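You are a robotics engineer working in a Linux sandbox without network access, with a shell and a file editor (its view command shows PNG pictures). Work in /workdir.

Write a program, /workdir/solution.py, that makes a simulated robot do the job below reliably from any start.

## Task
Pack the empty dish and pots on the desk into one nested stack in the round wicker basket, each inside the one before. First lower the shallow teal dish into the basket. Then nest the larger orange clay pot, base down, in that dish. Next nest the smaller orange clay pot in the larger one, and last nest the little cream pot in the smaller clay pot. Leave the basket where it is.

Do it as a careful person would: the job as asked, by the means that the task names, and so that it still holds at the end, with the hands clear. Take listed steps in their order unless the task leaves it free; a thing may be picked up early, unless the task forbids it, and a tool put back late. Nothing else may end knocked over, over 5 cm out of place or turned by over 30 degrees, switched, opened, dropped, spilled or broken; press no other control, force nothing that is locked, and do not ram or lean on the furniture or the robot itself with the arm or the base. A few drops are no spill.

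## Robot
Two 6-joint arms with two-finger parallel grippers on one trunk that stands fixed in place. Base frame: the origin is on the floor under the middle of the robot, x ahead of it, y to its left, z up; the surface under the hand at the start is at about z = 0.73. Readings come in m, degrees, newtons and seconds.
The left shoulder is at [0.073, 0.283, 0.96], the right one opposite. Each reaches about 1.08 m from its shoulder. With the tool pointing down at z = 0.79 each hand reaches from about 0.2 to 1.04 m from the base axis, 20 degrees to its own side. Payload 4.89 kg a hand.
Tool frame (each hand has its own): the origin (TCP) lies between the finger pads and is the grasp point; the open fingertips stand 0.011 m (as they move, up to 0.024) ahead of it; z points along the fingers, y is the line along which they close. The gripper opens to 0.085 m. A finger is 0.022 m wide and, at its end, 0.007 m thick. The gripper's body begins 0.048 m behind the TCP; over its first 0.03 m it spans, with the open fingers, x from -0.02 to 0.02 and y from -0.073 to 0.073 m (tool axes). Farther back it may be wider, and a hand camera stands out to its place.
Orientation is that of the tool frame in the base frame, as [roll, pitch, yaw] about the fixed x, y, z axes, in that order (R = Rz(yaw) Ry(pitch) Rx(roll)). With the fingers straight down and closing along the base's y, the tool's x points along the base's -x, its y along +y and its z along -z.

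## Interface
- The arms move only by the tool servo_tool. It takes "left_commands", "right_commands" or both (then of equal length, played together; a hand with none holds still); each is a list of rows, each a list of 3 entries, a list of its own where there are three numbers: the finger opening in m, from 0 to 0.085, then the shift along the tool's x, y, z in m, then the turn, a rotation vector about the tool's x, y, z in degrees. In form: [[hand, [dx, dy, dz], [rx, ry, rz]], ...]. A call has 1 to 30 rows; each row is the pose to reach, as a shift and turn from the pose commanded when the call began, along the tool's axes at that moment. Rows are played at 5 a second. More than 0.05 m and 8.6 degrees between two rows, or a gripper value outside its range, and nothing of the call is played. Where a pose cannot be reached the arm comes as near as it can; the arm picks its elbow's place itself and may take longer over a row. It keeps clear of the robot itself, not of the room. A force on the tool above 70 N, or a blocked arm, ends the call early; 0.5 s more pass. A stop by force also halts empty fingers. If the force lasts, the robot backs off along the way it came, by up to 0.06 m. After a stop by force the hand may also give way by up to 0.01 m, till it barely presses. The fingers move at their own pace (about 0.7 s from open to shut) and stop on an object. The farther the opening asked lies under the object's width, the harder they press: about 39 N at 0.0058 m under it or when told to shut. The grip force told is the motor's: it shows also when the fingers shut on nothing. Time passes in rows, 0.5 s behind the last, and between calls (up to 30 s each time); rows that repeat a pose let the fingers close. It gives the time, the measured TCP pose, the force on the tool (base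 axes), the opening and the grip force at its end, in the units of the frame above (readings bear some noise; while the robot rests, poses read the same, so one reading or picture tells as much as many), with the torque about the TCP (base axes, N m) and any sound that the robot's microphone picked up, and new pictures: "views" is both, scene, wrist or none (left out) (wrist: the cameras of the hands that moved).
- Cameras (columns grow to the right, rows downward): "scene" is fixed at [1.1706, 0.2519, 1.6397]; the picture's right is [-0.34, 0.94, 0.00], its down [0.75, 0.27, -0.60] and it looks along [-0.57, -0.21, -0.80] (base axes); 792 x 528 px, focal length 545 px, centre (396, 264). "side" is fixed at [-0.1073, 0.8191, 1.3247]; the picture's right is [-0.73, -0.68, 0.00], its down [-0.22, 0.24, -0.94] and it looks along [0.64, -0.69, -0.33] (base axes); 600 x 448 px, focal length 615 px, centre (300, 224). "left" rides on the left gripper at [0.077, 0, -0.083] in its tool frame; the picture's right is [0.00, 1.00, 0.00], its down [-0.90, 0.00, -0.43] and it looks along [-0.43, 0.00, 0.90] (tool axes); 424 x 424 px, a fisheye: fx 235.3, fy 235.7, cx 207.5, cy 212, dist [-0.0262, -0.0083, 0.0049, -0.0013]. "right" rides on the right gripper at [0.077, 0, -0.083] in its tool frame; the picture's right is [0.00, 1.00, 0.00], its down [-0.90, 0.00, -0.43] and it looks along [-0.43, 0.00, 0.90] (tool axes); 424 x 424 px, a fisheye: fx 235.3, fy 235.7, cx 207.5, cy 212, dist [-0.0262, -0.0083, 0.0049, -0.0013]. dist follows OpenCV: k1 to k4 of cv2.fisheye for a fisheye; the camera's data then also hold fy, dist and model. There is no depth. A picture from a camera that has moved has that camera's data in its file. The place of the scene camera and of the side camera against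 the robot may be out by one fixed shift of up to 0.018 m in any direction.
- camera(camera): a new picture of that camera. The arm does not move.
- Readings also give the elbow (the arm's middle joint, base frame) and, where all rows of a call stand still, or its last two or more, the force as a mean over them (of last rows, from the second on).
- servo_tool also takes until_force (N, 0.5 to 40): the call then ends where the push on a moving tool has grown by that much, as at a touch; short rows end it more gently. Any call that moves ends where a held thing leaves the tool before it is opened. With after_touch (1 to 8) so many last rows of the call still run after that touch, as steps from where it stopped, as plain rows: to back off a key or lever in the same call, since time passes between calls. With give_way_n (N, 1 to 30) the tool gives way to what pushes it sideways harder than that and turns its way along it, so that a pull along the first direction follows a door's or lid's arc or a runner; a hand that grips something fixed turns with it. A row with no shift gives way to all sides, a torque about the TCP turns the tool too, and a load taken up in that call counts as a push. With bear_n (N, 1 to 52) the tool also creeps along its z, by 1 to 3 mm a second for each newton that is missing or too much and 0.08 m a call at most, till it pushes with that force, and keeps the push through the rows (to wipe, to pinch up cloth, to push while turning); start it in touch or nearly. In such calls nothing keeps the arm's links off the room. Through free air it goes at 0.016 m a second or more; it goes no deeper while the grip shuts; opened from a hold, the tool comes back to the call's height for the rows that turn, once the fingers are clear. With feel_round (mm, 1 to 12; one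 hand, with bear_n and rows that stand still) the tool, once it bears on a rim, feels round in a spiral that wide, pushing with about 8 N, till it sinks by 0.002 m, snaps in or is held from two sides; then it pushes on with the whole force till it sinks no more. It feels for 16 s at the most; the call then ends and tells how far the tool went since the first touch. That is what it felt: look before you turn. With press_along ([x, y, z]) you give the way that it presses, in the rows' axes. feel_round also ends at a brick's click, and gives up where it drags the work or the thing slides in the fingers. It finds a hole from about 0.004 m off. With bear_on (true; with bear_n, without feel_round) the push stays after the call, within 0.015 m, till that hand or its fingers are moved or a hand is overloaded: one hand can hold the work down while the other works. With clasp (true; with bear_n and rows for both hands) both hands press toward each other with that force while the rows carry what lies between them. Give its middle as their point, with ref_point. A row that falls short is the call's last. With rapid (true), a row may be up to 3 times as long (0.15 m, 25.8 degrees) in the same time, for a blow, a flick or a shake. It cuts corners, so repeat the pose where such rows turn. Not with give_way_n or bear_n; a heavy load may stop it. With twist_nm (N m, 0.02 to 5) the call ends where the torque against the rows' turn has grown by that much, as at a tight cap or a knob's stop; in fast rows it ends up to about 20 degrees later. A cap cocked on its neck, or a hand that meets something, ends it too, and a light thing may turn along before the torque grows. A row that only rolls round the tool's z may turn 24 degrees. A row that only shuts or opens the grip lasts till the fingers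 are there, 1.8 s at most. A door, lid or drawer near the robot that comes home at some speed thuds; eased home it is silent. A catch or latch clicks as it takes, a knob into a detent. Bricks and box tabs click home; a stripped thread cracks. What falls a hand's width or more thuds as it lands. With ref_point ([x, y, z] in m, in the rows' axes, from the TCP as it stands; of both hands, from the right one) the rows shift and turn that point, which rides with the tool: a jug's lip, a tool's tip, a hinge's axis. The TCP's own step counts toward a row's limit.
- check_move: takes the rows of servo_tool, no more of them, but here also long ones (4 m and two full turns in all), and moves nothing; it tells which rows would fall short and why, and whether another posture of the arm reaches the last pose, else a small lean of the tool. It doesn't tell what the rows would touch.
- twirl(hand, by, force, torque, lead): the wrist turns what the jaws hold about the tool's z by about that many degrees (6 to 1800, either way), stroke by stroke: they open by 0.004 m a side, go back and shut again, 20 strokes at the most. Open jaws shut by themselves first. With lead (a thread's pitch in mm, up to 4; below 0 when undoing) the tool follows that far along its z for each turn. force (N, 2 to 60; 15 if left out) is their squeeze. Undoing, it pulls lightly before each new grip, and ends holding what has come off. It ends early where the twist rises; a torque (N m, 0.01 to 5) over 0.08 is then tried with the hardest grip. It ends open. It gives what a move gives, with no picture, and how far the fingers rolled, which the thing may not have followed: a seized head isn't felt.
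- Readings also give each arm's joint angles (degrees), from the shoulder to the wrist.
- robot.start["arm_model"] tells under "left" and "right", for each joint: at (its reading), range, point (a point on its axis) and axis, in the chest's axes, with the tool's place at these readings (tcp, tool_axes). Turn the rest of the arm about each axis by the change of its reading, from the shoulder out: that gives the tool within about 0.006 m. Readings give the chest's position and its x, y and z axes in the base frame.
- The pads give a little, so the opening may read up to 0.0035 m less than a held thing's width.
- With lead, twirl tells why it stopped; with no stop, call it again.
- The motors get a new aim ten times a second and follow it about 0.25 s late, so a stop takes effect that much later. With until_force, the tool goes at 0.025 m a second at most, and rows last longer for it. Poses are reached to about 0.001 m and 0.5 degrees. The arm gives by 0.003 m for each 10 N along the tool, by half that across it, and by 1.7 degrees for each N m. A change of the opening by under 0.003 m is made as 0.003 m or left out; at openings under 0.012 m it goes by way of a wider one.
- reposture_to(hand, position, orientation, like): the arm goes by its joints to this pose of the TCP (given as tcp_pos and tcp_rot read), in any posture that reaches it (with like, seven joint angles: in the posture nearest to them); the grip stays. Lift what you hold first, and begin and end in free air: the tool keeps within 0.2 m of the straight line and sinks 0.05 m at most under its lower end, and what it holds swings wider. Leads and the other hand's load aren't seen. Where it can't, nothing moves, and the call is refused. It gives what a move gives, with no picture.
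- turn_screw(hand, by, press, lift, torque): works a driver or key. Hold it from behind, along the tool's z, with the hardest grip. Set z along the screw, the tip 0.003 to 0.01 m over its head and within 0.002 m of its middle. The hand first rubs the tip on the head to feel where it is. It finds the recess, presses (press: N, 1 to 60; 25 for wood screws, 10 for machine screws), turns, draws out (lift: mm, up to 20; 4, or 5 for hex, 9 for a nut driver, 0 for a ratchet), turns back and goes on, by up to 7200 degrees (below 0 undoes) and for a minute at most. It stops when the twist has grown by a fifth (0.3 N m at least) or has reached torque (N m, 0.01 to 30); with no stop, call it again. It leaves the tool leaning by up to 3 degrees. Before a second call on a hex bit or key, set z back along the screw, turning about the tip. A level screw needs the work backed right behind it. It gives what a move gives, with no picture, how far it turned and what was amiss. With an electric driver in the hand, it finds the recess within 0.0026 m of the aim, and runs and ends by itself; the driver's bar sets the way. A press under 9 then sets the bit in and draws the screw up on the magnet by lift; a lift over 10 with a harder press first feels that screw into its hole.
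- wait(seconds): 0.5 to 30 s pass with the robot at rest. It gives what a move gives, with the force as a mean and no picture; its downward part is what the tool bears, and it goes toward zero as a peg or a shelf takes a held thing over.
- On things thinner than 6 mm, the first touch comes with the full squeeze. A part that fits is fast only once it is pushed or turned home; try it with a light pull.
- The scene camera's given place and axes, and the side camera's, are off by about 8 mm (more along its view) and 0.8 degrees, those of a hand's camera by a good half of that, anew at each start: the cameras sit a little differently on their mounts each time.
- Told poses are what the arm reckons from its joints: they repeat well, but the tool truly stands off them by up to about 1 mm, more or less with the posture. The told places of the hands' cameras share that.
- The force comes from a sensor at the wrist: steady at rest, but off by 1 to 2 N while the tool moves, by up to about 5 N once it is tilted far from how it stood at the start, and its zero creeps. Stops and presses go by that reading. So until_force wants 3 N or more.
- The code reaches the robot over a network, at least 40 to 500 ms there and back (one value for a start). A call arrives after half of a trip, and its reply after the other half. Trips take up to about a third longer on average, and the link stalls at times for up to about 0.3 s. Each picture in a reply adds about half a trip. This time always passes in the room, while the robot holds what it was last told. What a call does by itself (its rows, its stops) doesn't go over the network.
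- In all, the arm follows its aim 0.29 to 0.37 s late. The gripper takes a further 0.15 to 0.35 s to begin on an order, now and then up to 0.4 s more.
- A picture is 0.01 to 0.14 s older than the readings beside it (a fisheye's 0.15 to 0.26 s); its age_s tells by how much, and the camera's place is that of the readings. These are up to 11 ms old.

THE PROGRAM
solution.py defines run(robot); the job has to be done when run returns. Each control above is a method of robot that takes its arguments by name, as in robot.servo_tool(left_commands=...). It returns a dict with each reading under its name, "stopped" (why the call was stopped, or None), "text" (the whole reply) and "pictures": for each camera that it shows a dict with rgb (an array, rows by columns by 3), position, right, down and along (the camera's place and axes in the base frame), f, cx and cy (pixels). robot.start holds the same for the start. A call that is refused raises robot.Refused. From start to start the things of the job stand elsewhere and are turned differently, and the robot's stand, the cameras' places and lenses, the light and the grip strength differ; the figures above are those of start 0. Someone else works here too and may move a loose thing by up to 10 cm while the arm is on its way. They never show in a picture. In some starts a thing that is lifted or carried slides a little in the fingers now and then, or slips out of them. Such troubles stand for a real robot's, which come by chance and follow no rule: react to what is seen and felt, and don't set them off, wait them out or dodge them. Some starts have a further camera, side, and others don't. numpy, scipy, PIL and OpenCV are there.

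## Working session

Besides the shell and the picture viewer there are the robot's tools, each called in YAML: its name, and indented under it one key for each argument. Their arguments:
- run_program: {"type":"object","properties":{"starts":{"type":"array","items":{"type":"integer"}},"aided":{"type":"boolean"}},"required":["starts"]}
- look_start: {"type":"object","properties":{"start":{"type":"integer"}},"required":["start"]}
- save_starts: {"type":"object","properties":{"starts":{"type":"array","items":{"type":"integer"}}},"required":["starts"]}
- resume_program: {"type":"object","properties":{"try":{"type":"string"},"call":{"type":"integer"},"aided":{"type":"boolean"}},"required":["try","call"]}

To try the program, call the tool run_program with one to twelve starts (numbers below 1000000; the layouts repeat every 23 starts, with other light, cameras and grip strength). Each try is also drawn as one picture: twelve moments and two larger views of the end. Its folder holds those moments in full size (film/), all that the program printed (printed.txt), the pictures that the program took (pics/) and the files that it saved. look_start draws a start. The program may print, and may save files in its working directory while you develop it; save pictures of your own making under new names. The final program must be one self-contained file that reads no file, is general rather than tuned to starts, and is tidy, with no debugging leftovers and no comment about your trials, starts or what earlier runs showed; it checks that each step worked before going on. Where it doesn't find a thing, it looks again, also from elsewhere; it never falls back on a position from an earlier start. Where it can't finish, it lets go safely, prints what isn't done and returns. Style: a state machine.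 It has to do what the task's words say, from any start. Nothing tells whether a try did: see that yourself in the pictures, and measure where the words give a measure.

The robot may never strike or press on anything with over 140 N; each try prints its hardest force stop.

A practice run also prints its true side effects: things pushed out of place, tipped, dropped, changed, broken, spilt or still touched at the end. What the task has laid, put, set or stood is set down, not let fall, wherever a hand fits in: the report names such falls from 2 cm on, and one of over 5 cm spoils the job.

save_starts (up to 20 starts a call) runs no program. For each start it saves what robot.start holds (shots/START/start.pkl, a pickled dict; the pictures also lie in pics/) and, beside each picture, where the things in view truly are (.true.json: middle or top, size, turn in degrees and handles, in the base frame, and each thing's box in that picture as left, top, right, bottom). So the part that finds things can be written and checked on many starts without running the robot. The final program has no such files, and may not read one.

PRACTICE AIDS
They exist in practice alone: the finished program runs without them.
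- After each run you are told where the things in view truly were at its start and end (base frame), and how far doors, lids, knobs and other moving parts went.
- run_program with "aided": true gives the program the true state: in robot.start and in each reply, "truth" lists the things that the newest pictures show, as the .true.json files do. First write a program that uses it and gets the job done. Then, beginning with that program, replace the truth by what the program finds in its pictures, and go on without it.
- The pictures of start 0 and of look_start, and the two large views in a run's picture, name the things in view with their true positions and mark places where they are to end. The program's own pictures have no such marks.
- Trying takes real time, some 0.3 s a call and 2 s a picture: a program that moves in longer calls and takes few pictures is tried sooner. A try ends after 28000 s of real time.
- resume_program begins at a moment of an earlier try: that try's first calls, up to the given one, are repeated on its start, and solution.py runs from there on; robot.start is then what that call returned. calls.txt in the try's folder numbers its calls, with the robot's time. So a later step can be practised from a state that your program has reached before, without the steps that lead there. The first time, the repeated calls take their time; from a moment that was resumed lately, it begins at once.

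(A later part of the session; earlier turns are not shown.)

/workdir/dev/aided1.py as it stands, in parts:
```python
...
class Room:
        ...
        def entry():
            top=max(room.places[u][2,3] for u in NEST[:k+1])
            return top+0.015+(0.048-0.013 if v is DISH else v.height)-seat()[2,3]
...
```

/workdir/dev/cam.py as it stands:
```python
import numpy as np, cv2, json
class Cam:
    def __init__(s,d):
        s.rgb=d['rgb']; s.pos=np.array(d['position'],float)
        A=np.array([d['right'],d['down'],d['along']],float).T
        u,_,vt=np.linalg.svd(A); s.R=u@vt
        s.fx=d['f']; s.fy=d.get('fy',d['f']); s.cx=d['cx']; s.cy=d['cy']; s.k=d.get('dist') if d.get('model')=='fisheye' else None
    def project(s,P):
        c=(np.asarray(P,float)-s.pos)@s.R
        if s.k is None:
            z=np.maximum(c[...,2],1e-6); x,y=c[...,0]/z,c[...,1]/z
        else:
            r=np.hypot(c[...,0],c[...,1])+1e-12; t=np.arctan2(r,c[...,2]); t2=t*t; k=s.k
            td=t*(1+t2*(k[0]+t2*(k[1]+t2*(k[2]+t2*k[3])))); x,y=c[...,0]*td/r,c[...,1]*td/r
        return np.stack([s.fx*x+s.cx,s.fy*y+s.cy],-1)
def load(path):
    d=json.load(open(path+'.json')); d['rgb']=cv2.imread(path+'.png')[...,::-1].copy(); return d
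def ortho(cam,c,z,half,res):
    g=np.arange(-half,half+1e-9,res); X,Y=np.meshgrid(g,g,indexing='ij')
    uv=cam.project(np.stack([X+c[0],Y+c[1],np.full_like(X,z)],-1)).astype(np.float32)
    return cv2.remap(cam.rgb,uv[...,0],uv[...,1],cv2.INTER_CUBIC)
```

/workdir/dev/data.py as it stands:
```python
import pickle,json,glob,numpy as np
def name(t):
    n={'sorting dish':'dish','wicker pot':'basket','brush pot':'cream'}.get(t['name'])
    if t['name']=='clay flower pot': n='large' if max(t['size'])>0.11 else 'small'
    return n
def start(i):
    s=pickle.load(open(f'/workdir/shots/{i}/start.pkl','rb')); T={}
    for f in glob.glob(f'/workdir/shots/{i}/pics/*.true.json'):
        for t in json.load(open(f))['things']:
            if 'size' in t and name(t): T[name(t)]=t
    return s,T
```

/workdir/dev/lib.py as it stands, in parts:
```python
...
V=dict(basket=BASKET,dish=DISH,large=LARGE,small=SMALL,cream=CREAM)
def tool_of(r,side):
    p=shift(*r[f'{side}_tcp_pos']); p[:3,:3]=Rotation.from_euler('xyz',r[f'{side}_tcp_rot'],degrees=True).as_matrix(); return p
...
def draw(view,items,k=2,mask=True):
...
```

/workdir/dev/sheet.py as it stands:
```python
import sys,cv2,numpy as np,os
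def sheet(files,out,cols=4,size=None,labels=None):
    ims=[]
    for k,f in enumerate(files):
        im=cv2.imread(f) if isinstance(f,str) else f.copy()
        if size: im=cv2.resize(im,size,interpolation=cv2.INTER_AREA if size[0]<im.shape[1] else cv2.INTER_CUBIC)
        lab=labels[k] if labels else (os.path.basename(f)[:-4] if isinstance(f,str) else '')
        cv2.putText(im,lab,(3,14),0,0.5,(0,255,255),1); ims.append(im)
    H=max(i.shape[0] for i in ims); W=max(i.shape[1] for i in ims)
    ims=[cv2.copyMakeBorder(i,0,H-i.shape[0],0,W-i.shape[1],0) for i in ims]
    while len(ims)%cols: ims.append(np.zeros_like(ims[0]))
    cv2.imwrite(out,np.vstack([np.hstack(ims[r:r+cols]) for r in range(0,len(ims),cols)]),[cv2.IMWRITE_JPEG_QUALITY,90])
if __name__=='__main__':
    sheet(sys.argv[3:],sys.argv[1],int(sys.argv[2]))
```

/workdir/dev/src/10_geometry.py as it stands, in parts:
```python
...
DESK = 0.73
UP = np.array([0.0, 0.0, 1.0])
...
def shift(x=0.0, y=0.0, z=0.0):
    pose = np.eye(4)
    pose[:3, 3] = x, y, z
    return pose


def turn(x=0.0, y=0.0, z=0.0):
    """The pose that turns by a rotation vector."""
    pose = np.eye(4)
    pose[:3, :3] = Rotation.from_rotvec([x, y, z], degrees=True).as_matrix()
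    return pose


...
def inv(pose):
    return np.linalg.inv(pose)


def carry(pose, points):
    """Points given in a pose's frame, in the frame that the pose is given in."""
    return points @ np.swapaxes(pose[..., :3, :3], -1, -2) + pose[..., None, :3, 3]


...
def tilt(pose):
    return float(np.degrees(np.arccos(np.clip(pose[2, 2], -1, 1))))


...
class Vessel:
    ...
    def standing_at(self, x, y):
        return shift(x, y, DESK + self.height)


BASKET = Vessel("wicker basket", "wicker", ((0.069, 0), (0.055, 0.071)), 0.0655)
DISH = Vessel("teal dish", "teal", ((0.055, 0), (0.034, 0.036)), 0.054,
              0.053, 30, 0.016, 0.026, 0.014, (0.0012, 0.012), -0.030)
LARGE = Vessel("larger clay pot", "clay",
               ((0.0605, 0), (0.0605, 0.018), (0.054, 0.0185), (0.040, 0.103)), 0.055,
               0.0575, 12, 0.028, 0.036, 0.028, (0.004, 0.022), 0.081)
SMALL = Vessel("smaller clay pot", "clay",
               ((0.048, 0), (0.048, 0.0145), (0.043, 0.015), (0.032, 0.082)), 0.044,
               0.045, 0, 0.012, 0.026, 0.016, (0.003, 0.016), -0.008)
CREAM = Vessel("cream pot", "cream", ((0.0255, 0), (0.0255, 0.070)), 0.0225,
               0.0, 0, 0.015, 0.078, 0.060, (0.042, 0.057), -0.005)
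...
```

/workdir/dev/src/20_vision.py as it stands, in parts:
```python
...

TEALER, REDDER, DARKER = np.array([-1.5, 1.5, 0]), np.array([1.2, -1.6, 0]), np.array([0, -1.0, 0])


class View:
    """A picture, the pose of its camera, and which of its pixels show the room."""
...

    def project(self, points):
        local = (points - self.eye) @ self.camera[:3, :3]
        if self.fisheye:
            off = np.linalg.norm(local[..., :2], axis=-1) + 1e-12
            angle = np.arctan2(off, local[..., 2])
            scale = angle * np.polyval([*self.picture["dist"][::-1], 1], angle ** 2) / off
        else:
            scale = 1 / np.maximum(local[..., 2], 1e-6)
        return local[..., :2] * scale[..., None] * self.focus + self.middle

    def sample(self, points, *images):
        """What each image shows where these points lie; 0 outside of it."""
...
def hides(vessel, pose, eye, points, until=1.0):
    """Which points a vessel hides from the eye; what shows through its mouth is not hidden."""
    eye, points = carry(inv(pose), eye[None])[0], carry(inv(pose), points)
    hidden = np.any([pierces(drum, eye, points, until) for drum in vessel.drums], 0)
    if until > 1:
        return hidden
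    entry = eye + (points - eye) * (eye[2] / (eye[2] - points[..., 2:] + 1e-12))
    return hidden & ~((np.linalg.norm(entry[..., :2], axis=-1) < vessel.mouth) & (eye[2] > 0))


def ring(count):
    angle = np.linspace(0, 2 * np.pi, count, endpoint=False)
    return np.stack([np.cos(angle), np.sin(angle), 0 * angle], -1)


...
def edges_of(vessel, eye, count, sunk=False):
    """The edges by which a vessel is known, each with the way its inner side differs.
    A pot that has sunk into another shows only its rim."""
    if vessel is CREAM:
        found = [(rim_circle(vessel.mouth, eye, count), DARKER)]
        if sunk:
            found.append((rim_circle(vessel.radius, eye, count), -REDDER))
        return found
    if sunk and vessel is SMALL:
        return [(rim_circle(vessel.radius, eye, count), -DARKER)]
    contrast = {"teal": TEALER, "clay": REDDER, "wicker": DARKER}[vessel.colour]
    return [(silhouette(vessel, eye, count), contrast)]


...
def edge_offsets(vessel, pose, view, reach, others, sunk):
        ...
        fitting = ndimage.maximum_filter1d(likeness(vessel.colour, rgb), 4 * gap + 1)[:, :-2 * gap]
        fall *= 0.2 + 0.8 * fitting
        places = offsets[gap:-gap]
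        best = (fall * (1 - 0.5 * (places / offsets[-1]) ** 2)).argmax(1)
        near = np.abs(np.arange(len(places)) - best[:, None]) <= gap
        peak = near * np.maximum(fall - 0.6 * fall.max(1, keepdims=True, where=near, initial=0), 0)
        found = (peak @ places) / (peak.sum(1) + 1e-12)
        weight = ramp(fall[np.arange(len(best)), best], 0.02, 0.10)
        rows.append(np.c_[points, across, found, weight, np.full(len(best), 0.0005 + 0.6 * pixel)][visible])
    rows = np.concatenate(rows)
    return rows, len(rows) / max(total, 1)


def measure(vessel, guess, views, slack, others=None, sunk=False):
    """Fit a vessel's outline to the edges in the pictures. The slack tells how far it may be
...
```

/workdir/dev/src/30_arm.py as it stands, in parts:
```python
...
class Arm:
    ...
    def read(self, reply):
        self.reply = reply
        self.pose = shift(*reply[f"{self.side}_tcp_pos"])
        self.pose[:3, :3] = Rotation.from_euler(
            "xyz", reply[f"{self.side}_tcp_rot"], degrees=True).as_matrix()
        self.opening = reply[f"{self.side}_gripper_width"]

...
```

run_program:
  starts: [33,22]

```text
start 33: the program ran to its end; ended at 63 s after 20 calls; force stops 0; side effects: none; picture: runs/010_start33/film.png
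truly, at the start (base frame, m): sorting dish middle [0.918, 0.163, 0.748], turned -122.0 degrees; wicker pot middle [0.723, -0.001, 0.766], turned 70.0 degrees; clay flower pot middle [0.625, -0.195, 0.781], turned -29.0 degrees; clay flower pot middle [0.62, 0.246, 0.771], turned 136.0 degrees; brush pot middle [0.588, 0.082, 0.765], turned -33.0 degrees; printer scan key middle [0.857, 0.338, 0.922], slid to -0.0 (shut 0.0, open 0.002); pencil case middle [0.61, -0.39, 0.759]; printer copy key middle [0.857, 0.374, 0.922], slid to -0.0 (shut 0.0, open 0.002); computer mouse middle [0.779, -0.224, 0.747], turned -86.0 degrees; printer power key middle [0.857, 0.41, 0.922], slid to -0.0 (shut 0.0, open 0.002)
truly, at the end (base frame, m): sorting dish middle [0.918, 0.163, 0.748], turned -122.0 degrees; wicker pot middle [0.723, -0.001, 0.766], turned 70.0 degrees; clay flower pot middle [0.625, -0.195, 0.781], turned -29.0 degrees; clay flower pot middle [0.62, 0.246, 0.771], turned 136.0 degrees; brush pot middle [0.588, 0.082, 0.765], turned -33.0 degrees; pencil case middle [0.61, -0.39, 0.759]; jotter middle [0.68, -0.605, 0.749], turned -89.0 degrees; diary middle [0.68, -0.605, 0.736], turned -91.0 degrees
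truly, parts that move: printer scan key slides from 0 (shut) to 2 (open) mm: -0 at the start, -0 to -0 on the way, -0 at the end; printer copy key slides from 0 (shut) to 2 (open) mm: -0 at the start, -0 to -0 on the way, -0 at the end; printer power key slides from 0 (shut) to 2 (open) mm: -0 at the start, -0 to -0 on the way, -0 at the end; ink hatch turns from 0 (shut) to 95 (open) degrees: -0 at the start, -0 to -0 on the way, -0 at the end; printer output flap turns from 0 (shut) to 90 (open) degrees: 0 at the start, 0 to 0 on the way, 0 at the end; keyboard space key slides from 0 (shut) to 2 (open) mm: -0 at the start, -0 to -0 on the way, -0 at the end; keyboard z key slides from 0 (shut) to 2 (open) mm: -0 at the start, -0 to -0 on the way, -0 at the end; keyboard save key slides from 0 (shut) to 2 (open) mm: -0 at the start, -0 to -0 on the way, -0 at the end
left [0. 0. 0.] [-0.  0.  0.] [ 0.44 -0.07] 0.217
left [0. 0. 0.] [0.  0.  0.1] [ 0.55 -0.01] 0.204
left [0. 0. 0.] [-0. -0.  0.] [0.52 0.02] 0.191
left [ 0.  -0.1  0. ] [ 0. -0.  0.] [ 0.53 -0.02] 0.192
right [ 0.  -0.1  0. ] [0. 0. 0.] [0.49 0.01] 0.213
right [0. 0. 0.] [ 0. -0. -0.] [ 0.44 -0.06] 0.223
right [ 0.  -0.1  0. ] [-0. -0. -0.] [ 0.55 -0.06] 0.213
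right [0. 0. 0.] [0.  0.  0.1] [0.5 0. ] 0.224

start 22: the program ran to its end; ended at 65 s after 20 calls; force stops 0; side effects: none; picture: runs/010_start22/film.png
truly, at the start (base frame, m): sorting dish middle [0.738, 0.226, 0.748], turned -19.0 degrees; wicker pot middle [0.894, -0.099, 0.766], turned 80.0 degrees; clay flower pot middle [0.704, -0.168, 0.781], turned 28.0 degrees; clay flower pot middle [0.773, 0.375, 0.771], turned -163.0 degrees; brush pot middle [0.742, 0.064, 0.765], turned 144.0 degrees; printer power key middle [0.957, 0.36, 0.922], slid to -0.0 (shut 0.0, open 0.002); printer copy key middle [0.957, 0.324, 0.922], slid to -0.0 (shut 0.0, open 0.002); printer scan key middle [0.957, 0.288, 0.922], slid to -0.0 (shut 0.0, open 0.002); printer output flap middle [0.936, 0.485, 0.814], turned to 0.0 degrees (shut 0.0, open 90.0); pencil case middle [0.71, -0.44, 0.759]; ink hatch middle [1.046, 0.315, 0.936], turned to -0.0 degrees (shut 0.0, open 95.0)
truly, at the end (base frame, m): sorting dish middle [0.738, 0.226, 0.748], turned -19.0 degrees; wicker pot middle [0.894, -0.099, 0.766], turned 80.0 degrees; clay flower pot middle [0.704, -0.168, 0.781], turned 28.0 degrees; clay flower pot middle [0.773, 0.375, 0.771], turned -163.0 degrees; brush pot middle [0.742, 0.064, 0.765], turned 144.0 degrees; pencil case middle [0.71, -0.44, 0.759]
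truly, parts that move: printer power key slides from 0 (shut) to 2 (open) mm: -0 at the start, -0 to -0 on the way, -0 at the end; printer copy key slides from 0 (shut) to 2 (open) mm: -0 at the start, -0 to -0 on the way, -0 at the end; printer scan key slides from 0 (shut) to 2 (open) mm: -0 at the start, -0 to -0 on the way, -0 at the end; printer output flap turns from 0 (shut) to 90 (open) degrees: 0 at the start, 0 to 0 on the way, 0 at the end; ink hatch turns from 0 (shut) to 95 (open) degrees: -0 at the start, -0 to -0 on the way, -0 at the end; scanner lid turns from 0 (shut) to 80 (open) degrees: -0 at the start, -0 to -0 on the way, -0 at the end; keyboard print key slides from 0 (shut) to 2 (open) mm: -0 at the start, -0 to -0 on the way, -0 at the end; keyboard mail key slides from 0 (shut) to 2 (open) mm: -0 at the start, -0 to -0 on the way, -0 at the end
left [-0.1  0.   0. ] [-0.  -0.  -0.1] [ 0.36 -0.1 ] 0.23
left [0. 0. 0.] [ 0. -0.  0.] [ 0.47 -0.01] 0.244
left [0.  0.1 0.1] [ 0. -0.  0.] [0.54 0.06] 0.224
left [ 0.1 -0.1  0. ] [0. 0. 0.] [ 0.4 -0. ] 0.238
right [ 0.  -0.1  0. ] [ 0.  0. -0.] [0.6  0.06] 0.177
right [0.  0.1 0. ] [ 0. -0.  0.] [ 0.45 -0.03] 0.191
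right [ 0.1 -0.1  0. ] [ 0.  0. -0.] [ 0.49 -0.04] 0.205
right [0.  0.1 0. ] [ 0. -0. -0.] [0.51 0.05] 0.185
```

```bash
cd /workdir/dev && cat > t9.py <<'E'
from lib import *
import pickle,time
def calibrate(views, places):
    rows=[]
    for j,(side,view) in enumerate(views):
        for k,(v,pose) in enumerate(places.items()):
            others={u:p for u,p in places.items() if u is not v}
            m=measure(v,pose,[view],(0.012,0.012,0.05),others)
            if m.support>0.7 and m.seen>0.6:
                rows.append((side,k,view.camera,carry(inv(view.camera),m.pose[None,:3,3])[0],v,j))
    P0=np.array([p[:3,3] for p in places.values()])
    def mount(x): return shift(*x[:3])@turn(*x[3:])
    def res(x):
        M={'left':mount(x[:6]),'right':mount(x[6:12])}; P=P0+x[12:].reshape(-1,3); out=[]
        for side,k,cam,q,v,j in rows:
            e=carry(inv(cam@M[side]),P[k][None])[0]-q; d=np.linalg.norm(q); along=e@q/d
            out+=list((e-along*q/d)/(0.0003+0.001*d))+[along/(0.1*d)]
        return np.r_[out,x[:12]/np.tile([0.004]*3+[0.4]*3,2),x[14::3]/0.001]
    r=least_squares(res,np.zeros(12+P0.size),loss='soft_l1',x_scale='jac')
    e=res(r.x)[:4*len(rows)].reshape(-1,4)
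    print(len(rows),'rms lat',np.sqrt((e[:,:3]**2).sum(1).mean()/2).round(2),'depth%',[(10*np.mean([x[3] for x,rw in zip(e,rows) if rw[4] is v])).round(2).item() for v in places], 'sd',np.sqrt(np.diag(np.linalg.inv(r.jac.T@r.jac)))[:6]*[1e3,1e3,1e3,1,1,1])
    return {'left':r.x[:6],'right':r.x[6:12]},P0+r.x[12:].reshape(-1,3)
for d,i in (('009',22),('010',22),('009',6),('009',16),('009',33),('010',33)):
    s,shots=pickle.load(open(f'../runs/{d}_start{i}/shots.pkl','rb'))[:2]; _,T=start(i); t=time.time()
    shots=[('left',s),('right',s)]+shots
    views=[(n,View(r['pictures'][n],np.eye(4),tool_of(r,n),r[n+'_gripper_width'])) for n,r in shots]
    places={V[n]:V[n].standing_at(*T[n]['centre'][:2]) for n in ('dish','large','small','basket','cream')}
    M,P=calibrate(views,places)
    print(i,'mount',M['left']*[1e3,1e3,1e3,1,1,1],M['right']*[1e3,1e3,1e3,1,1,1],'%.1fs'%(time.time()-t))
    print(((P-np.array([[*T[n]['centre'][:2],0.73+V[n].height] for n in ('dish','large','small','basket','cream')]))*1000).round(1).tolist(), s['chest position'],s['chest axes'][0])
print({k:v for k,v in s['pictures']['left'].items() if k!='rgb'})
E
python3 t9.py
```

```text
41 rms lat 0.59 depth% [-1.72, -2.17, -1.45, 1.48, -1.64] sd [0.8329 1.199  0.7784 0.1677 0.1174 0.0682]
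22 mount [ 5.5918 -1.69   -3.874  -0.2805 -0.4088 -0.1584] [ 4.2818 -5.4545 -1.0946  0.2171 -0.1027  0.2274] 1.0s
[[1.1, -0.8, -0.5], [0.7, -0.5, 0.8], [1.5, -0.7, 0.6], [-0.5, -0.5, -1.1], [1.7, -1.2, -0.0]] [0.0001, 0.0003, 0.96] [1.0, -0.0002, 0.0]
41 rms lat 1.02 depth% [-1.93, -2.0, -1.58, 0.39, -1.85] sd [0.8025 1.1022 0.7351 0.1512 0.1136 0.0652]
22 mount [ 6.5231 -1.4777 -3.2387 -0.2699 -0.5415 -0.1672] [ 4.9264 -6.3421 -1.896   0.1062 -0.2195  0.2386] 1.0s
[[1.4, -0.9, -0.7], [0.5, -0.6, 0.9], [1.8, -0.9, 0.3], [0.9, -1.0, -1.1], [1.7, -1.0, 0.2]] [0.0001, 0.0003, 0.96] [1.0, -0.0002, 0.0]
38 rms lat 1.19 depth% [-1.34, -1.72, -1.65, 0.47, -1.26] sd [0.7893 1.0458 0.7786 0.1493 0.1086 0.0711]
6 mount [ 1.3001 -0.7758  1.4362  0.0148  0.7507 -0.1917] [-0.3033  2.3437  2.2828 -0.1735 -0.1924  0.609 ] 1.0s
[[-0.7, -0.9, -0.2], [-0.1, -1.0, 0.4], [-0.9, -1.0, 0.9], [0.2, -0.0, -0.9], [0.0, -0.9, -0.0]] [-0.0001, -0.0, 0.9599] [1.0, 0.0, 0.0]
42 rms lat 0.7 depth% [-1.49, -1.77, -1.35, 1.37, -1.06] sd [0.7996 0.9259 0.7732 0.1331 0.1099 0.0709]
16 mount [ 2.5758  0.4396 -4.7007  0.0379 -0.0522  0.2098] [ 0.3499  5.4226 -1.8142  0.374   0.0441 -0.3665] 1.0s
[[0.4, -0.8, -0.2], [0.4, -0.6, 0.7], [0.1, -0.9, 0.3], [0.5, -0.3, -2.0], [1.1, -1.0, -0.1]] [0.0001, 0.0001, 0.9599] [1.0, -0.0002, 0.0]
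40 rms lat 0.64 depth% [-2.28, -2.62, -2.11, 1.59, -2.81] sd [1.0158 0.8526 0.8274 0.1156 0.1347 0.0771]
33 mount [ 3.1629 -0.2029  5.784  -0.1148  0.0704  0.0723] [ 2.3724 -0.2962 -8.276   0.1124  0.0208  0.0308] 1.0s
[[2.6, -2.6, -0.5], [2.2, -0.7, 1.4], [3.1, -2.5, 0.3], [2.4, -2.2, -1.8], [3.3, -2.3, 0.2]] [-0.0001, 0.0, 0.9597] [1.0, -0.0002, 0.0]
42 rms lat 0.86 depth% [-2.09, -2.49, -2.14, 1.44, -2.95] sd [0.8627 0.8261 0.7563 0.1141 0.1203 0.0717]
33 mount [ 3.7011 -0.6276  6.2378 -0.1467 -0.0177  0.0987] [ 1.8075 -1.5415 -7.7215  0.0471  0.1205  0.1225] 1.0s
[[2.3, -2.7, -0.3], [1.4, -0.7, 1.1], [3.0, -2.4, 0.4], [1.9, -2.1, -1.8], [3.2, -2.1, 0.1]] [-0.0001, 0.0, 0.9597] [1.0, -0.0002, 0.0]
{'position': array([0.4216, 0.2567, 1.1593]), 'right': array([ 0.    ,  1.    , -0.0011]), 'down': array([0.9006, 0.0005, 0.4348]), 'along': array([ 0.4348, -0.001 , -0.9006]), 'f': 235.3, 'cx': 207.5, 'cy': 212.0, 'fy': 235.7, 'dist': array([-0.0262, -0.0083,  0.0049, -0.0013]), 'model': 'fisheye', 'age_s': 0.191}
```

```bash
cd /workdir/dev && cat > src/25_room.py <<'E'
# ---------------------------------------------------------------- the room

class Room:
    """Where the vessels are, and the space that the other things on the desk take up."""

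    CELL = 0.01
    CORNER = np.array([0.40, -0.75, DESK + 0.01])
    CELLS = (90, 155, 28)

    def __init__(self):
        self.places = {}
        self.solid = np.ones(self.CELLS, bool)
        self.gaps = None

    def carve(self, views):
        """Clear the space through which a camera sees bare desk or floor."""
        for view in views:
            red, green, blue = np.moveaxis(view.rgb, -1, 0)
            bare = (red > 0.95 * green) & (blue < 0.92 * green) & (red < 1.7 * green) & (red > 60)
            bare = cv2.erode(bare * view.clear, np.ones((3, 3)))
            for vessel, pose in self.places.items():
                rings = [radius * ring(16) - depth * UP for radius, depth in vessel.outline]
                pixels = view.project(carry(pose, np.concatenate(rings))).clip(-999, 1999)
                cv2.fillConvexPoly(bare, cv2.convexHull(pixels.astype(np.int32)), 0)
            cells = np.argwhere(self.solid)
            self.solid[tuple(cells.T)] = view.sample(self.CORNER + self.CELL * cells, bare)[0] < 0.9
        columns = self.CORNER[:2] + self.CELL * np.moveaxis(np.indices(self.CELLS[:2]), 0, -1)
        for vessel, pose in self.places.items():
            self.solid[np.linalg.norm(columns - pose[:2, 3], axis=-1) < vessel.radius + 0.012] = False
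        self.solid = np.logical_and.accumulate(self.solid, axis=2)
        self.gaps = ndimage.distance_transform_edt(~self.solid) * self.CELL - self.CELL / 2

    def distance(self, points, ignore=()):
        """How far points are from the desk and from everything on it."""
        cells = (points - self.CORNER) / self.CELL
        inside = np.clip(cells, 0, np.array(self.CELLS) - 1)
        gaps = ndimage.map_coordinates(self.gaps, np.moveaxis(inside, -1, 0), order=1)
        gaps = np.hypot(gaps, self.CELL * np.linalg.norm(cells - inside, axis=-1)) * np.sign(gaps + 1e-9)
        for vessel, pose in self.places.items():
            if vessel not in ignore:
                local = carry(inv(pose), points)
                beside = np.linalg.norm(local[..., :2], axis=-1) - vessel.radius
                beyond = np.abs(local[..., 2] + vessel.height / 2) - vessel.height / 2
                gaps = np.minimum(gaps, np.hypot(beside.clip(0), beyond.clip(0)))
        return gaps


E
cat > t10.py <<'E'
from lib import *
import pickle,time
ims=[]
for d,i in (('009',22),('010',22),('009',6),('009',16),('009',33),('010',33)):
    s,shots=pickle.load(open(f'../runs/{d}_start{i}/shots.pkl','rb'))[:2]; _,T=start(i); t=time.time()
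    shots=[('left',s),('right',s)]+shots
    views=[View(r['pictures'][n],np.eye(4),tool_of(r,n),r[n+'_gripper_width']) for n,r in shots]
    room=Room(); room.places={V[n]:V[n].standing_at(*T[n]['centre'][:2]) for n in V}
    room.carve(views); print(time.time()-t)
    h=room.solid.sum(2); im=cv2.applyColorMap((h*9).astype(np.uint8),cv2.COLORMAP_TURBO); im=cv2.resize(im,None,fx=5,fy=5,interpolation=0)
    for v,p in room.places.items():
        c=(p[:2,3]-room.CORNER[:2])/0.01*5+2; cv2.circle(im,(int(c[1]),int(c[0])),int(v.radius*500),(255,255,255),1)
    ims.append(im)
sheet(ims,'out/a.jpg',2)
E
python3 t10.py
```

```text
0.36603355407714844
0.30329370498657227
0.28745293617248535
0.2882688045501709
0.28270888328552246
0.3054368495941162
```

View /workdir/dev/out/a.jpg

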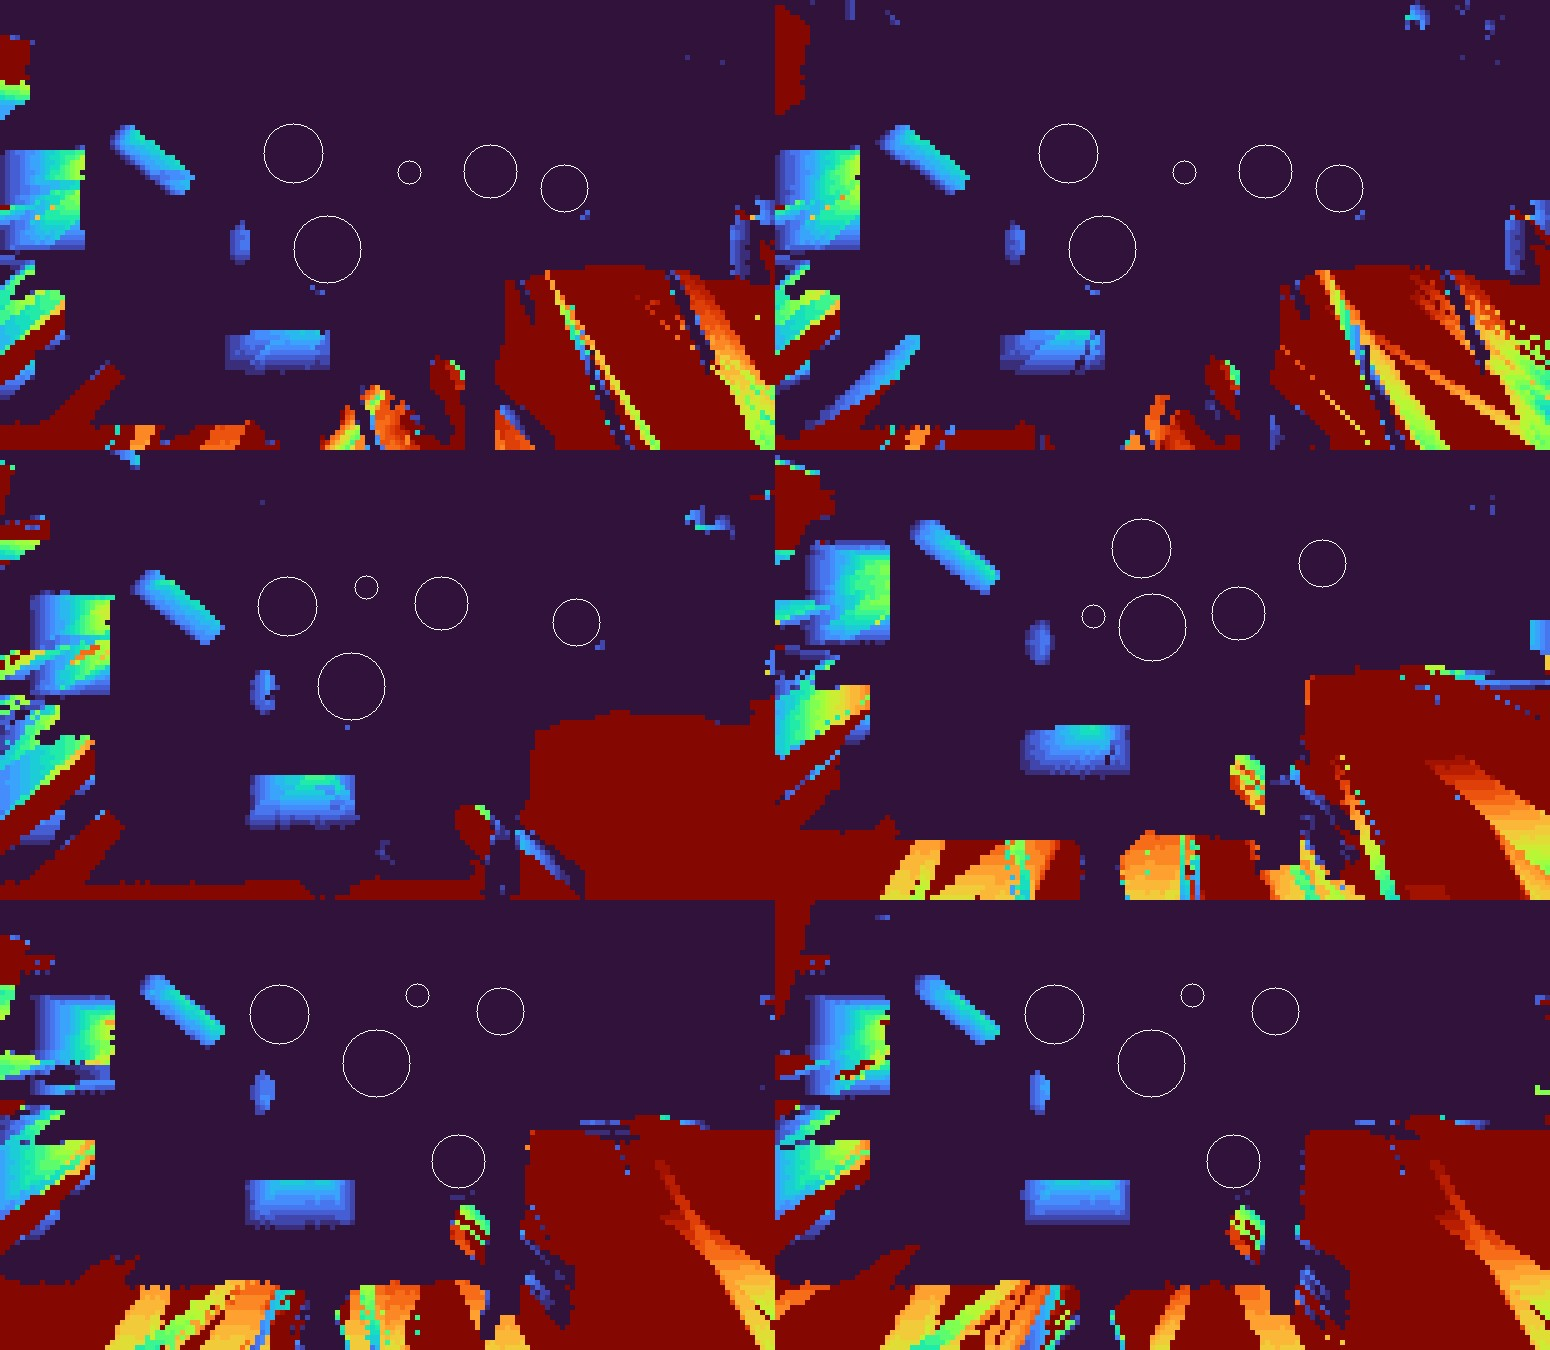

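run_program:
  starts: [1]
  aided: true

```text
start 1: the program ran to its end; ended at 83 s after 33 calls; force stops 0; side effects: none; picture: runs/011_start1/film.png
truly, at the start (base frame, m): sorting dish middle [0.789, 0.41, 0.748], turned 59.0 degrees; wicker pot middle [0.903, -0.078, 0.766], turned 175.0 degrees; clay flower pot middle [0.66, -0.18, 0.781], turned -90.0 degrees; clay flower pot middle [0.713, 0.175, 0.771], turned -7.0 degrees; brush pot middle [0.629, 0.062, 0.765], turned -18.0 degrees; printer copy key middle [0.907, 0.374, 0.922], slid to -0.0 (shut 0.0, open 0.002); printer power key middle [0.907, 0.41, 0.922], slid to -0.0 (shut 0.0, open 0.002); printer scan key middle [0.907, 0.338, 0.922], slid to -0.0 (shut 0.0, open 0.002); printer output flap middle [0.886, 0.535, 0.814], turned to 0.0 degrees (shut 0.0, open 90.0); ink hatch middle [0.996, 0.365, 0.936], turned to -0.0 degrees (shut 0.0, open 95.0); pencil case middle [0.66, -0.39, 0.759]
truly, at the end (base frame, m): sorting dish middle [0.903, -0.071, 0.753], turned 44.0 degrees; wicker pot middle [0.903, -0.071, 0.766], turned 174.0 degrees; clay flower pot middle [0.66, -0.18, 0.781], turned -90.0 degrees; clay flower pot middle [0.713, 0.175, 0.771], turned -7.0 degrees; brush pot middle [0.629, 0.062, 0.765], turned -18.0 degrees; pencil case middle [0.66, -0.39, 0.759]
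truly, parts that move: printer copy key slides from 0 (shut) to 2 (open) mm: -0 at the start, -0 to -0 on the way, -0 at the end; printer power key slides from 0 (shut) to 2 (open) mm: -0 at the start, -0 to -0 on the way, -0 at the end; printer scan key slides from 0 (shut) to 2 (open) mm: -0 at the start, -0 to -0 on the way, -0 at the end; printer output flap turns from 0 (shut) to 90 (open) degrees: 0 at the start, 0 to 0 on the way, 0 at the end; ink hatch turns from 0 (shut) to 95 (open) degrees: -0 at the start, -0 to -0 on the way, -0 at the end; keyboard space key slides from 0 (shut) to 2 (open) mm: -0 at the start, -0 to -0 on the way, -0 at the end; keyboard save key slides from 0 (shut) to 2 (open) mm: -0 at the start, -0 to -0 on the way, -0 at the end; keyboard z key slides from 0 (shut) to 2 (open) mm: -0 at the start, -0 to -0 on the way, -0 at the end
 19  42.1 survey   B [0.903, -0.078, 0.766] t0 err[-2, -2, -1] t0 | D [0.789, 0.41, 0.748] t0 err[-1, -2, 0] t0 | L [0.66, -0.18, 0.781] t0 err[-1, -2, 0] t0 | S [0.713, 0.175, 0.771] t0 err[-1, -2, 0] t0 | C [0.629, 0.062, 0.765] t0 err[0, -2, 0] t0 w85.1 f[0, -1, 0] 
 19  42.1 plan      w85.1 f[0, -1, 0] left cost 1.27 side -1 tooltilt 35 roll -5 hosts 1
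 23  53.5 approach D [0.789, 0.41, 0.748] t0 err[0, -2, 0] t0 q0.76/0.88 w25.9 f[0, 0, 0] 
 25  58.4 grip     D [0.79, 0.409, 0.749] t1 err[-1, -1, -1] t0 w4.8 f[0, 0, 0] 
 27  60.3 lift     D [0.79, 0.409, 0.775] t2 err[1, -2, -1] t3 q0.94/0.75 w4.8 f[0, 0, -2] 
 28  67.0 carry    D [0.902, -0.074, 0.854] t28 err[0, -1, -2] t28 w4.8 f[0, 0, -2] 
teal dish: the stack is not where it was
 29  67.0 aim      D [0.902, -0.074, 0.854] t28 err[0, -1, -2] t27 q0.94/0.75 | B [0.903, -0.078, 0.766] t0 err[-2, -2, -1] t0 q0.13/0.82 w4.8 f[0, 0, -2] 
teal dish: put back
 29  67.0 put_back D [0.902, -0.074, 0.854] t28 err[0, -1, -2] t27 w4.8 f[0, 0, -2] 
 32  76.5 give_up  D [0.903, -0.071, 0.753] t0 err[-1, -4, 99] t27 w14.1 f[0, -1, -1] 
 33  83.0 finish   B [0.903, -0.071, 0.766] t0 err[-2, -9, -1] t0 | D [0.903, -0.071, 0.753] t0 err[-1, -4, 99] t27 | L [0.66, -0.18, 0.781] t0 err[-1, -2, 0] t0 | S [0.713, 0.175, 0.771] t0 err[-1, -2, 0] t0 | C [0.629, 0.062, 0.765] t0 err[0, -2, 0] t0 w85.1 f[0, -1, 0] 
Not nested: teal dish, larger clay pot, smaller clay pot, cream pot (put back).
```

```bash
cd /workdir/dev && cat > show.py <<'E'
from lib import *
import pickle
K=dict(B=BASKET,D=DISH,L=LARGE,S=SMALL,C=CREAM)
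def logs(run):
    M,VW=pickle.load(open(f'/workdir/runs/{run}/log.pkl','rb')); return M,VW
def redo(m,VW):
    vs=[View(*VW[i]) for i in m['views']]
    return vs,measure(K[m['v']],m['guess'],vs,m['slack'],{K[k]:p for k,p in m['others'].items()},m['sunk'])
def tile(m,VW,crop=True):
    vs,r=redo(m,VW); w=vs[0]
    im=draw(w,[(K[m['v']],r.pose,m['sunk'],{K[k]:p for k,p in m['others'].items()})])
    im=im[100:700,124:724].copy() if crop else im
    cv2.putText(im,'%s %s q%.2f/%.2f t%.0f'%(m['state'],m['v'],r.support,r.seen,tilt(r.pose)),(3,40),0,0.7,(255,0,0),2)
    return im
if __name__=='__main__':
    ims=[]
    for spec in sys.argv[1:]:
        run,states,vs=spec.split(':')[:3]; M,VW=logs(run)
        sel=[m for m in M if m['state'] in states.split(',') and m['v'] in vs]
        if len(spec.split(':'))>3: sel=[m for m in sel if m['cur'] in spec.split(':')[3]]
        ims+=[tile(m,VW) for m in sel]
    print(len(ims)); sheet(ims[:12],'out/a.jpg',min(4,len(ims)),(500,500))
E
python3 show.py 011_start1:aim:BD 011_start1:approach:D
```

```text
5
```

View /workdir/dev/out/a.jpg

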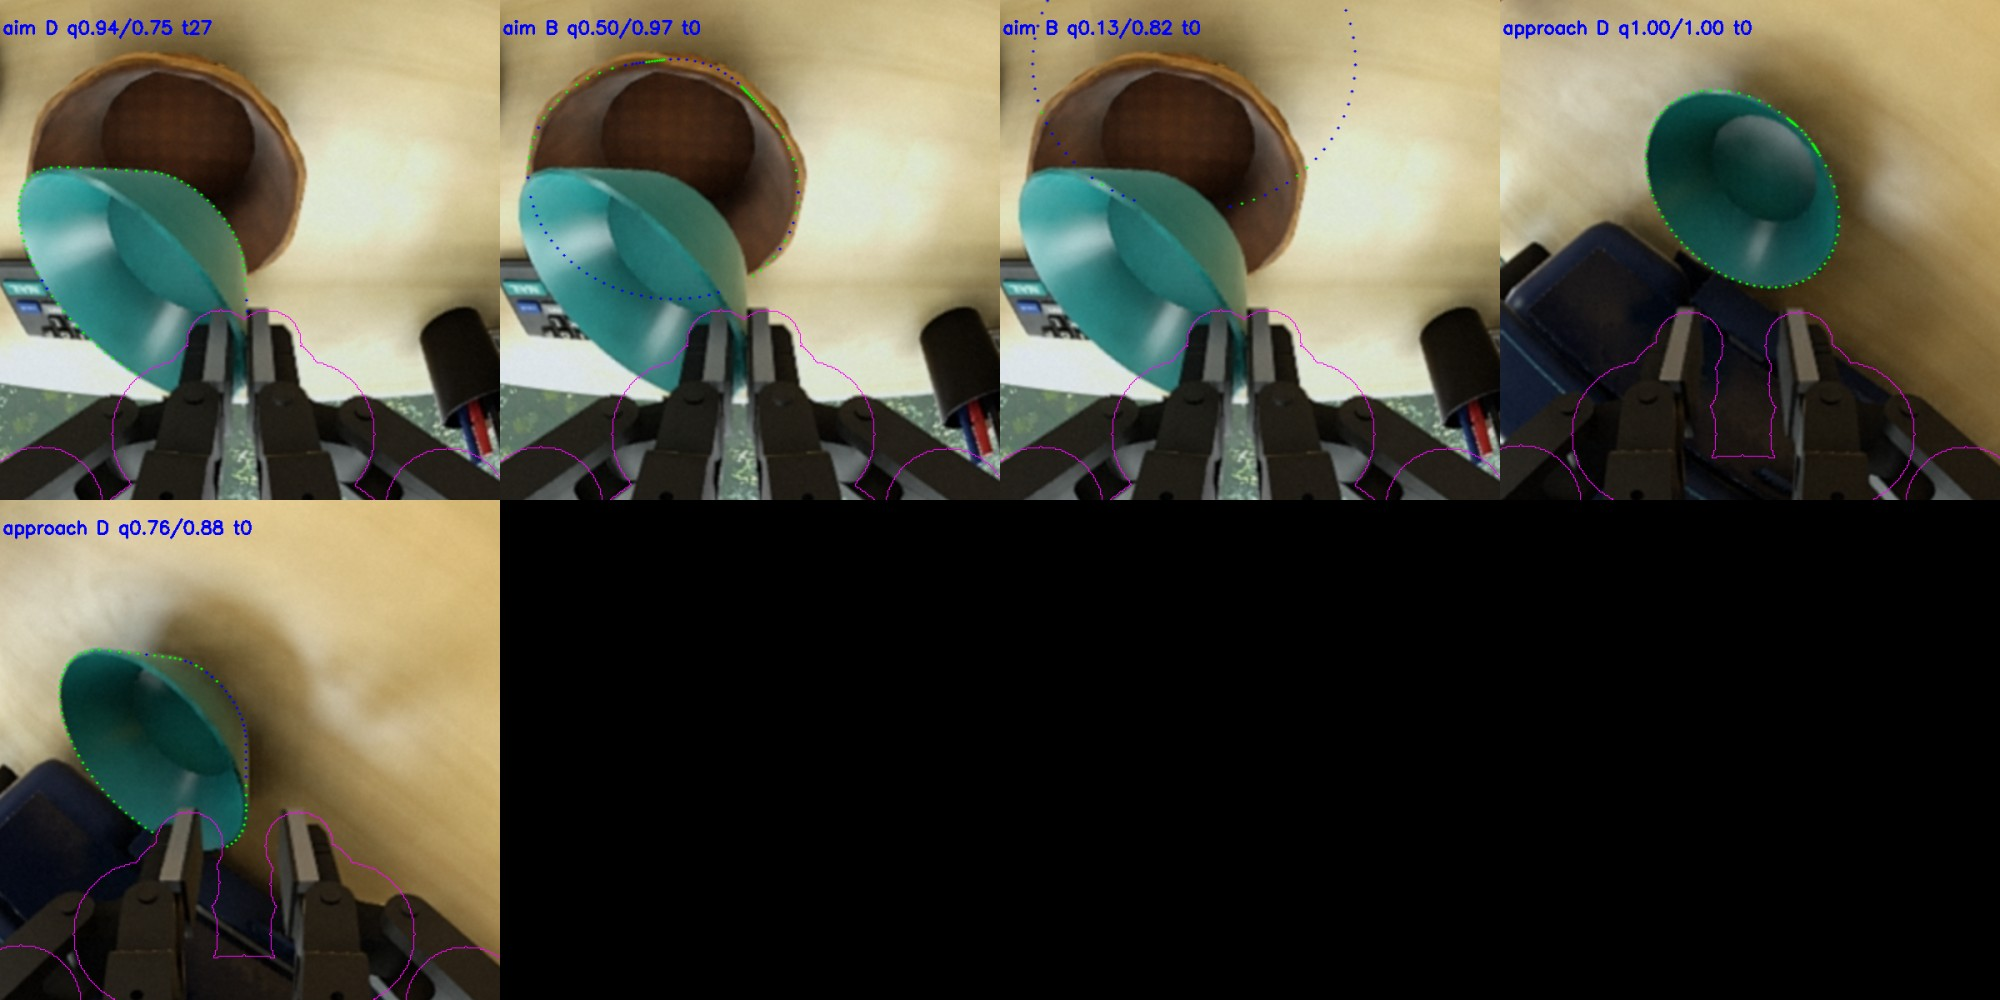

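```bash
cd /workdir/dev && python3 - <<'E'
p='src/20_vision.py'; s=open(p).read()
s=s.replace('''    return hidden & ~((np.linalg.norm(entry[..., :2], axis=-1) < vessel.mouth) & (eye[2] > 0))
''','''    within = (np.linalg.norm(points[..., :2], axis=-1) < vessel.mouth) & (points[..., 2] > -vessel.height)
    return hidden & ~(within & (np.linalg.norm(entry[..., :2], axis=-1) < vessel.mouth) & (eye[2] > 0))
''')
s=s.replace('''TEALER, REDDER, DARKER = np.array([-1.5, 1.5, 0]), np.array([1.2, -1.6, 0]), np.array([0, -1.0, 0])
''','''# Weights of red, green and blue that tell the inner side of an edge from the outer.
TEALER, REDDER = np.array([-1.5, 1.5, 0]), np.array([1.2, -1.6, 0])
BROWNER, DARKER = np.array([0.45, -0.3, -1.0]), np.array([0, -1.0, 0])
''')
s=s.replace('"wicker": DARKER}','"wicker": BROWNER}')
s=s.replace("np.full(len(best), 0.0005 + 0.6 * pixel)","np.full(len(best), 0.013 * vessel.radius + 0.6 * pixel)")
open(p,'w').write(s)
E
python3 show.py 011_start1:aim:B; ./build.sh log
```

```text
2
1212 solution.py
```

View /workdir/dev/out/a.jpg

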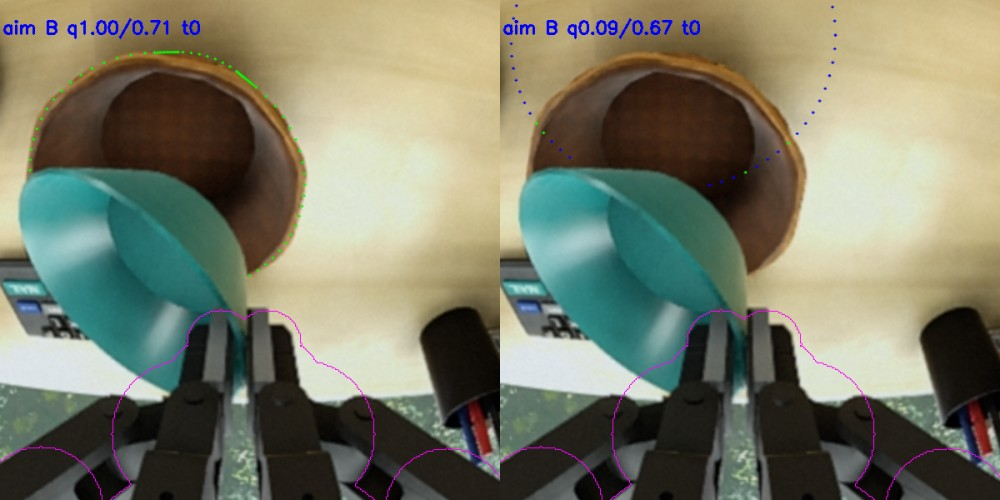

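```bash
cd /workdir/dev && python3 - <<'E'
p='src/20_vision.py'; s=open(p).read()
s=s.replace('''    def project(self, points):''','''    def without(self, vessel, pose):
        """Which pixels show the room and not this vessel."""
        pixels = self.project(carry(pose, vessel.hull(24))).clip(-999, 1999).astype(np.int32)
        return cv2.fillConvexPoly(self.clear.copy(), cv2.convexHull(pixels), 0)

    def project(self, points):''')
s=s.replace('''        likely &= np.linalg.norm(middles[:, :2] - where[:2, 3], axis=1) > other.radius + vessel.radius / 3
''','''        if where[2, 3] - other.height < DESK + 0.02:
            likely &= np.linalg.norm(middles[:, :2] - where[:2, 3], axis=1) > other.radius + vessel.radius / 3
''')
open(p,'w').write(s)
p='src/25_room.py'; s=open(p).read()
s=s.replace('''                pixels = view.project(carry(pose, vessel.hull(16))).clip(-999, 1999)
                cv2.fillConvexPoly(bare, cv2.convexHull(pixels.astype(np.int32)), 0)
''','''                bare *= view.without(vessel, pose)
''')
open(p,'w').write(s)
p='src/50_job.py'; s=open(p).read()
s=s.replace('''            host, before = self.stack[-1], self.goal.seat
''','''            host, before = self.stack[-1], self.goal.seat
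            view.clear = view.without(vessel, self.places[vessel])
''')
open(p,'w').write(s)
p='log.py'; s=open(p).read()
s=s.replace("    finally: _pk.dump((_M,_VW),open('log.pkl','wb'))","    finally:\n        _pk.dump((_M,_VW),open('log.pkl','wb')); print('\\n'*40)")
open(p,'w').write(s)
E
./build.sh log
```

```text
1219 solution.py
```

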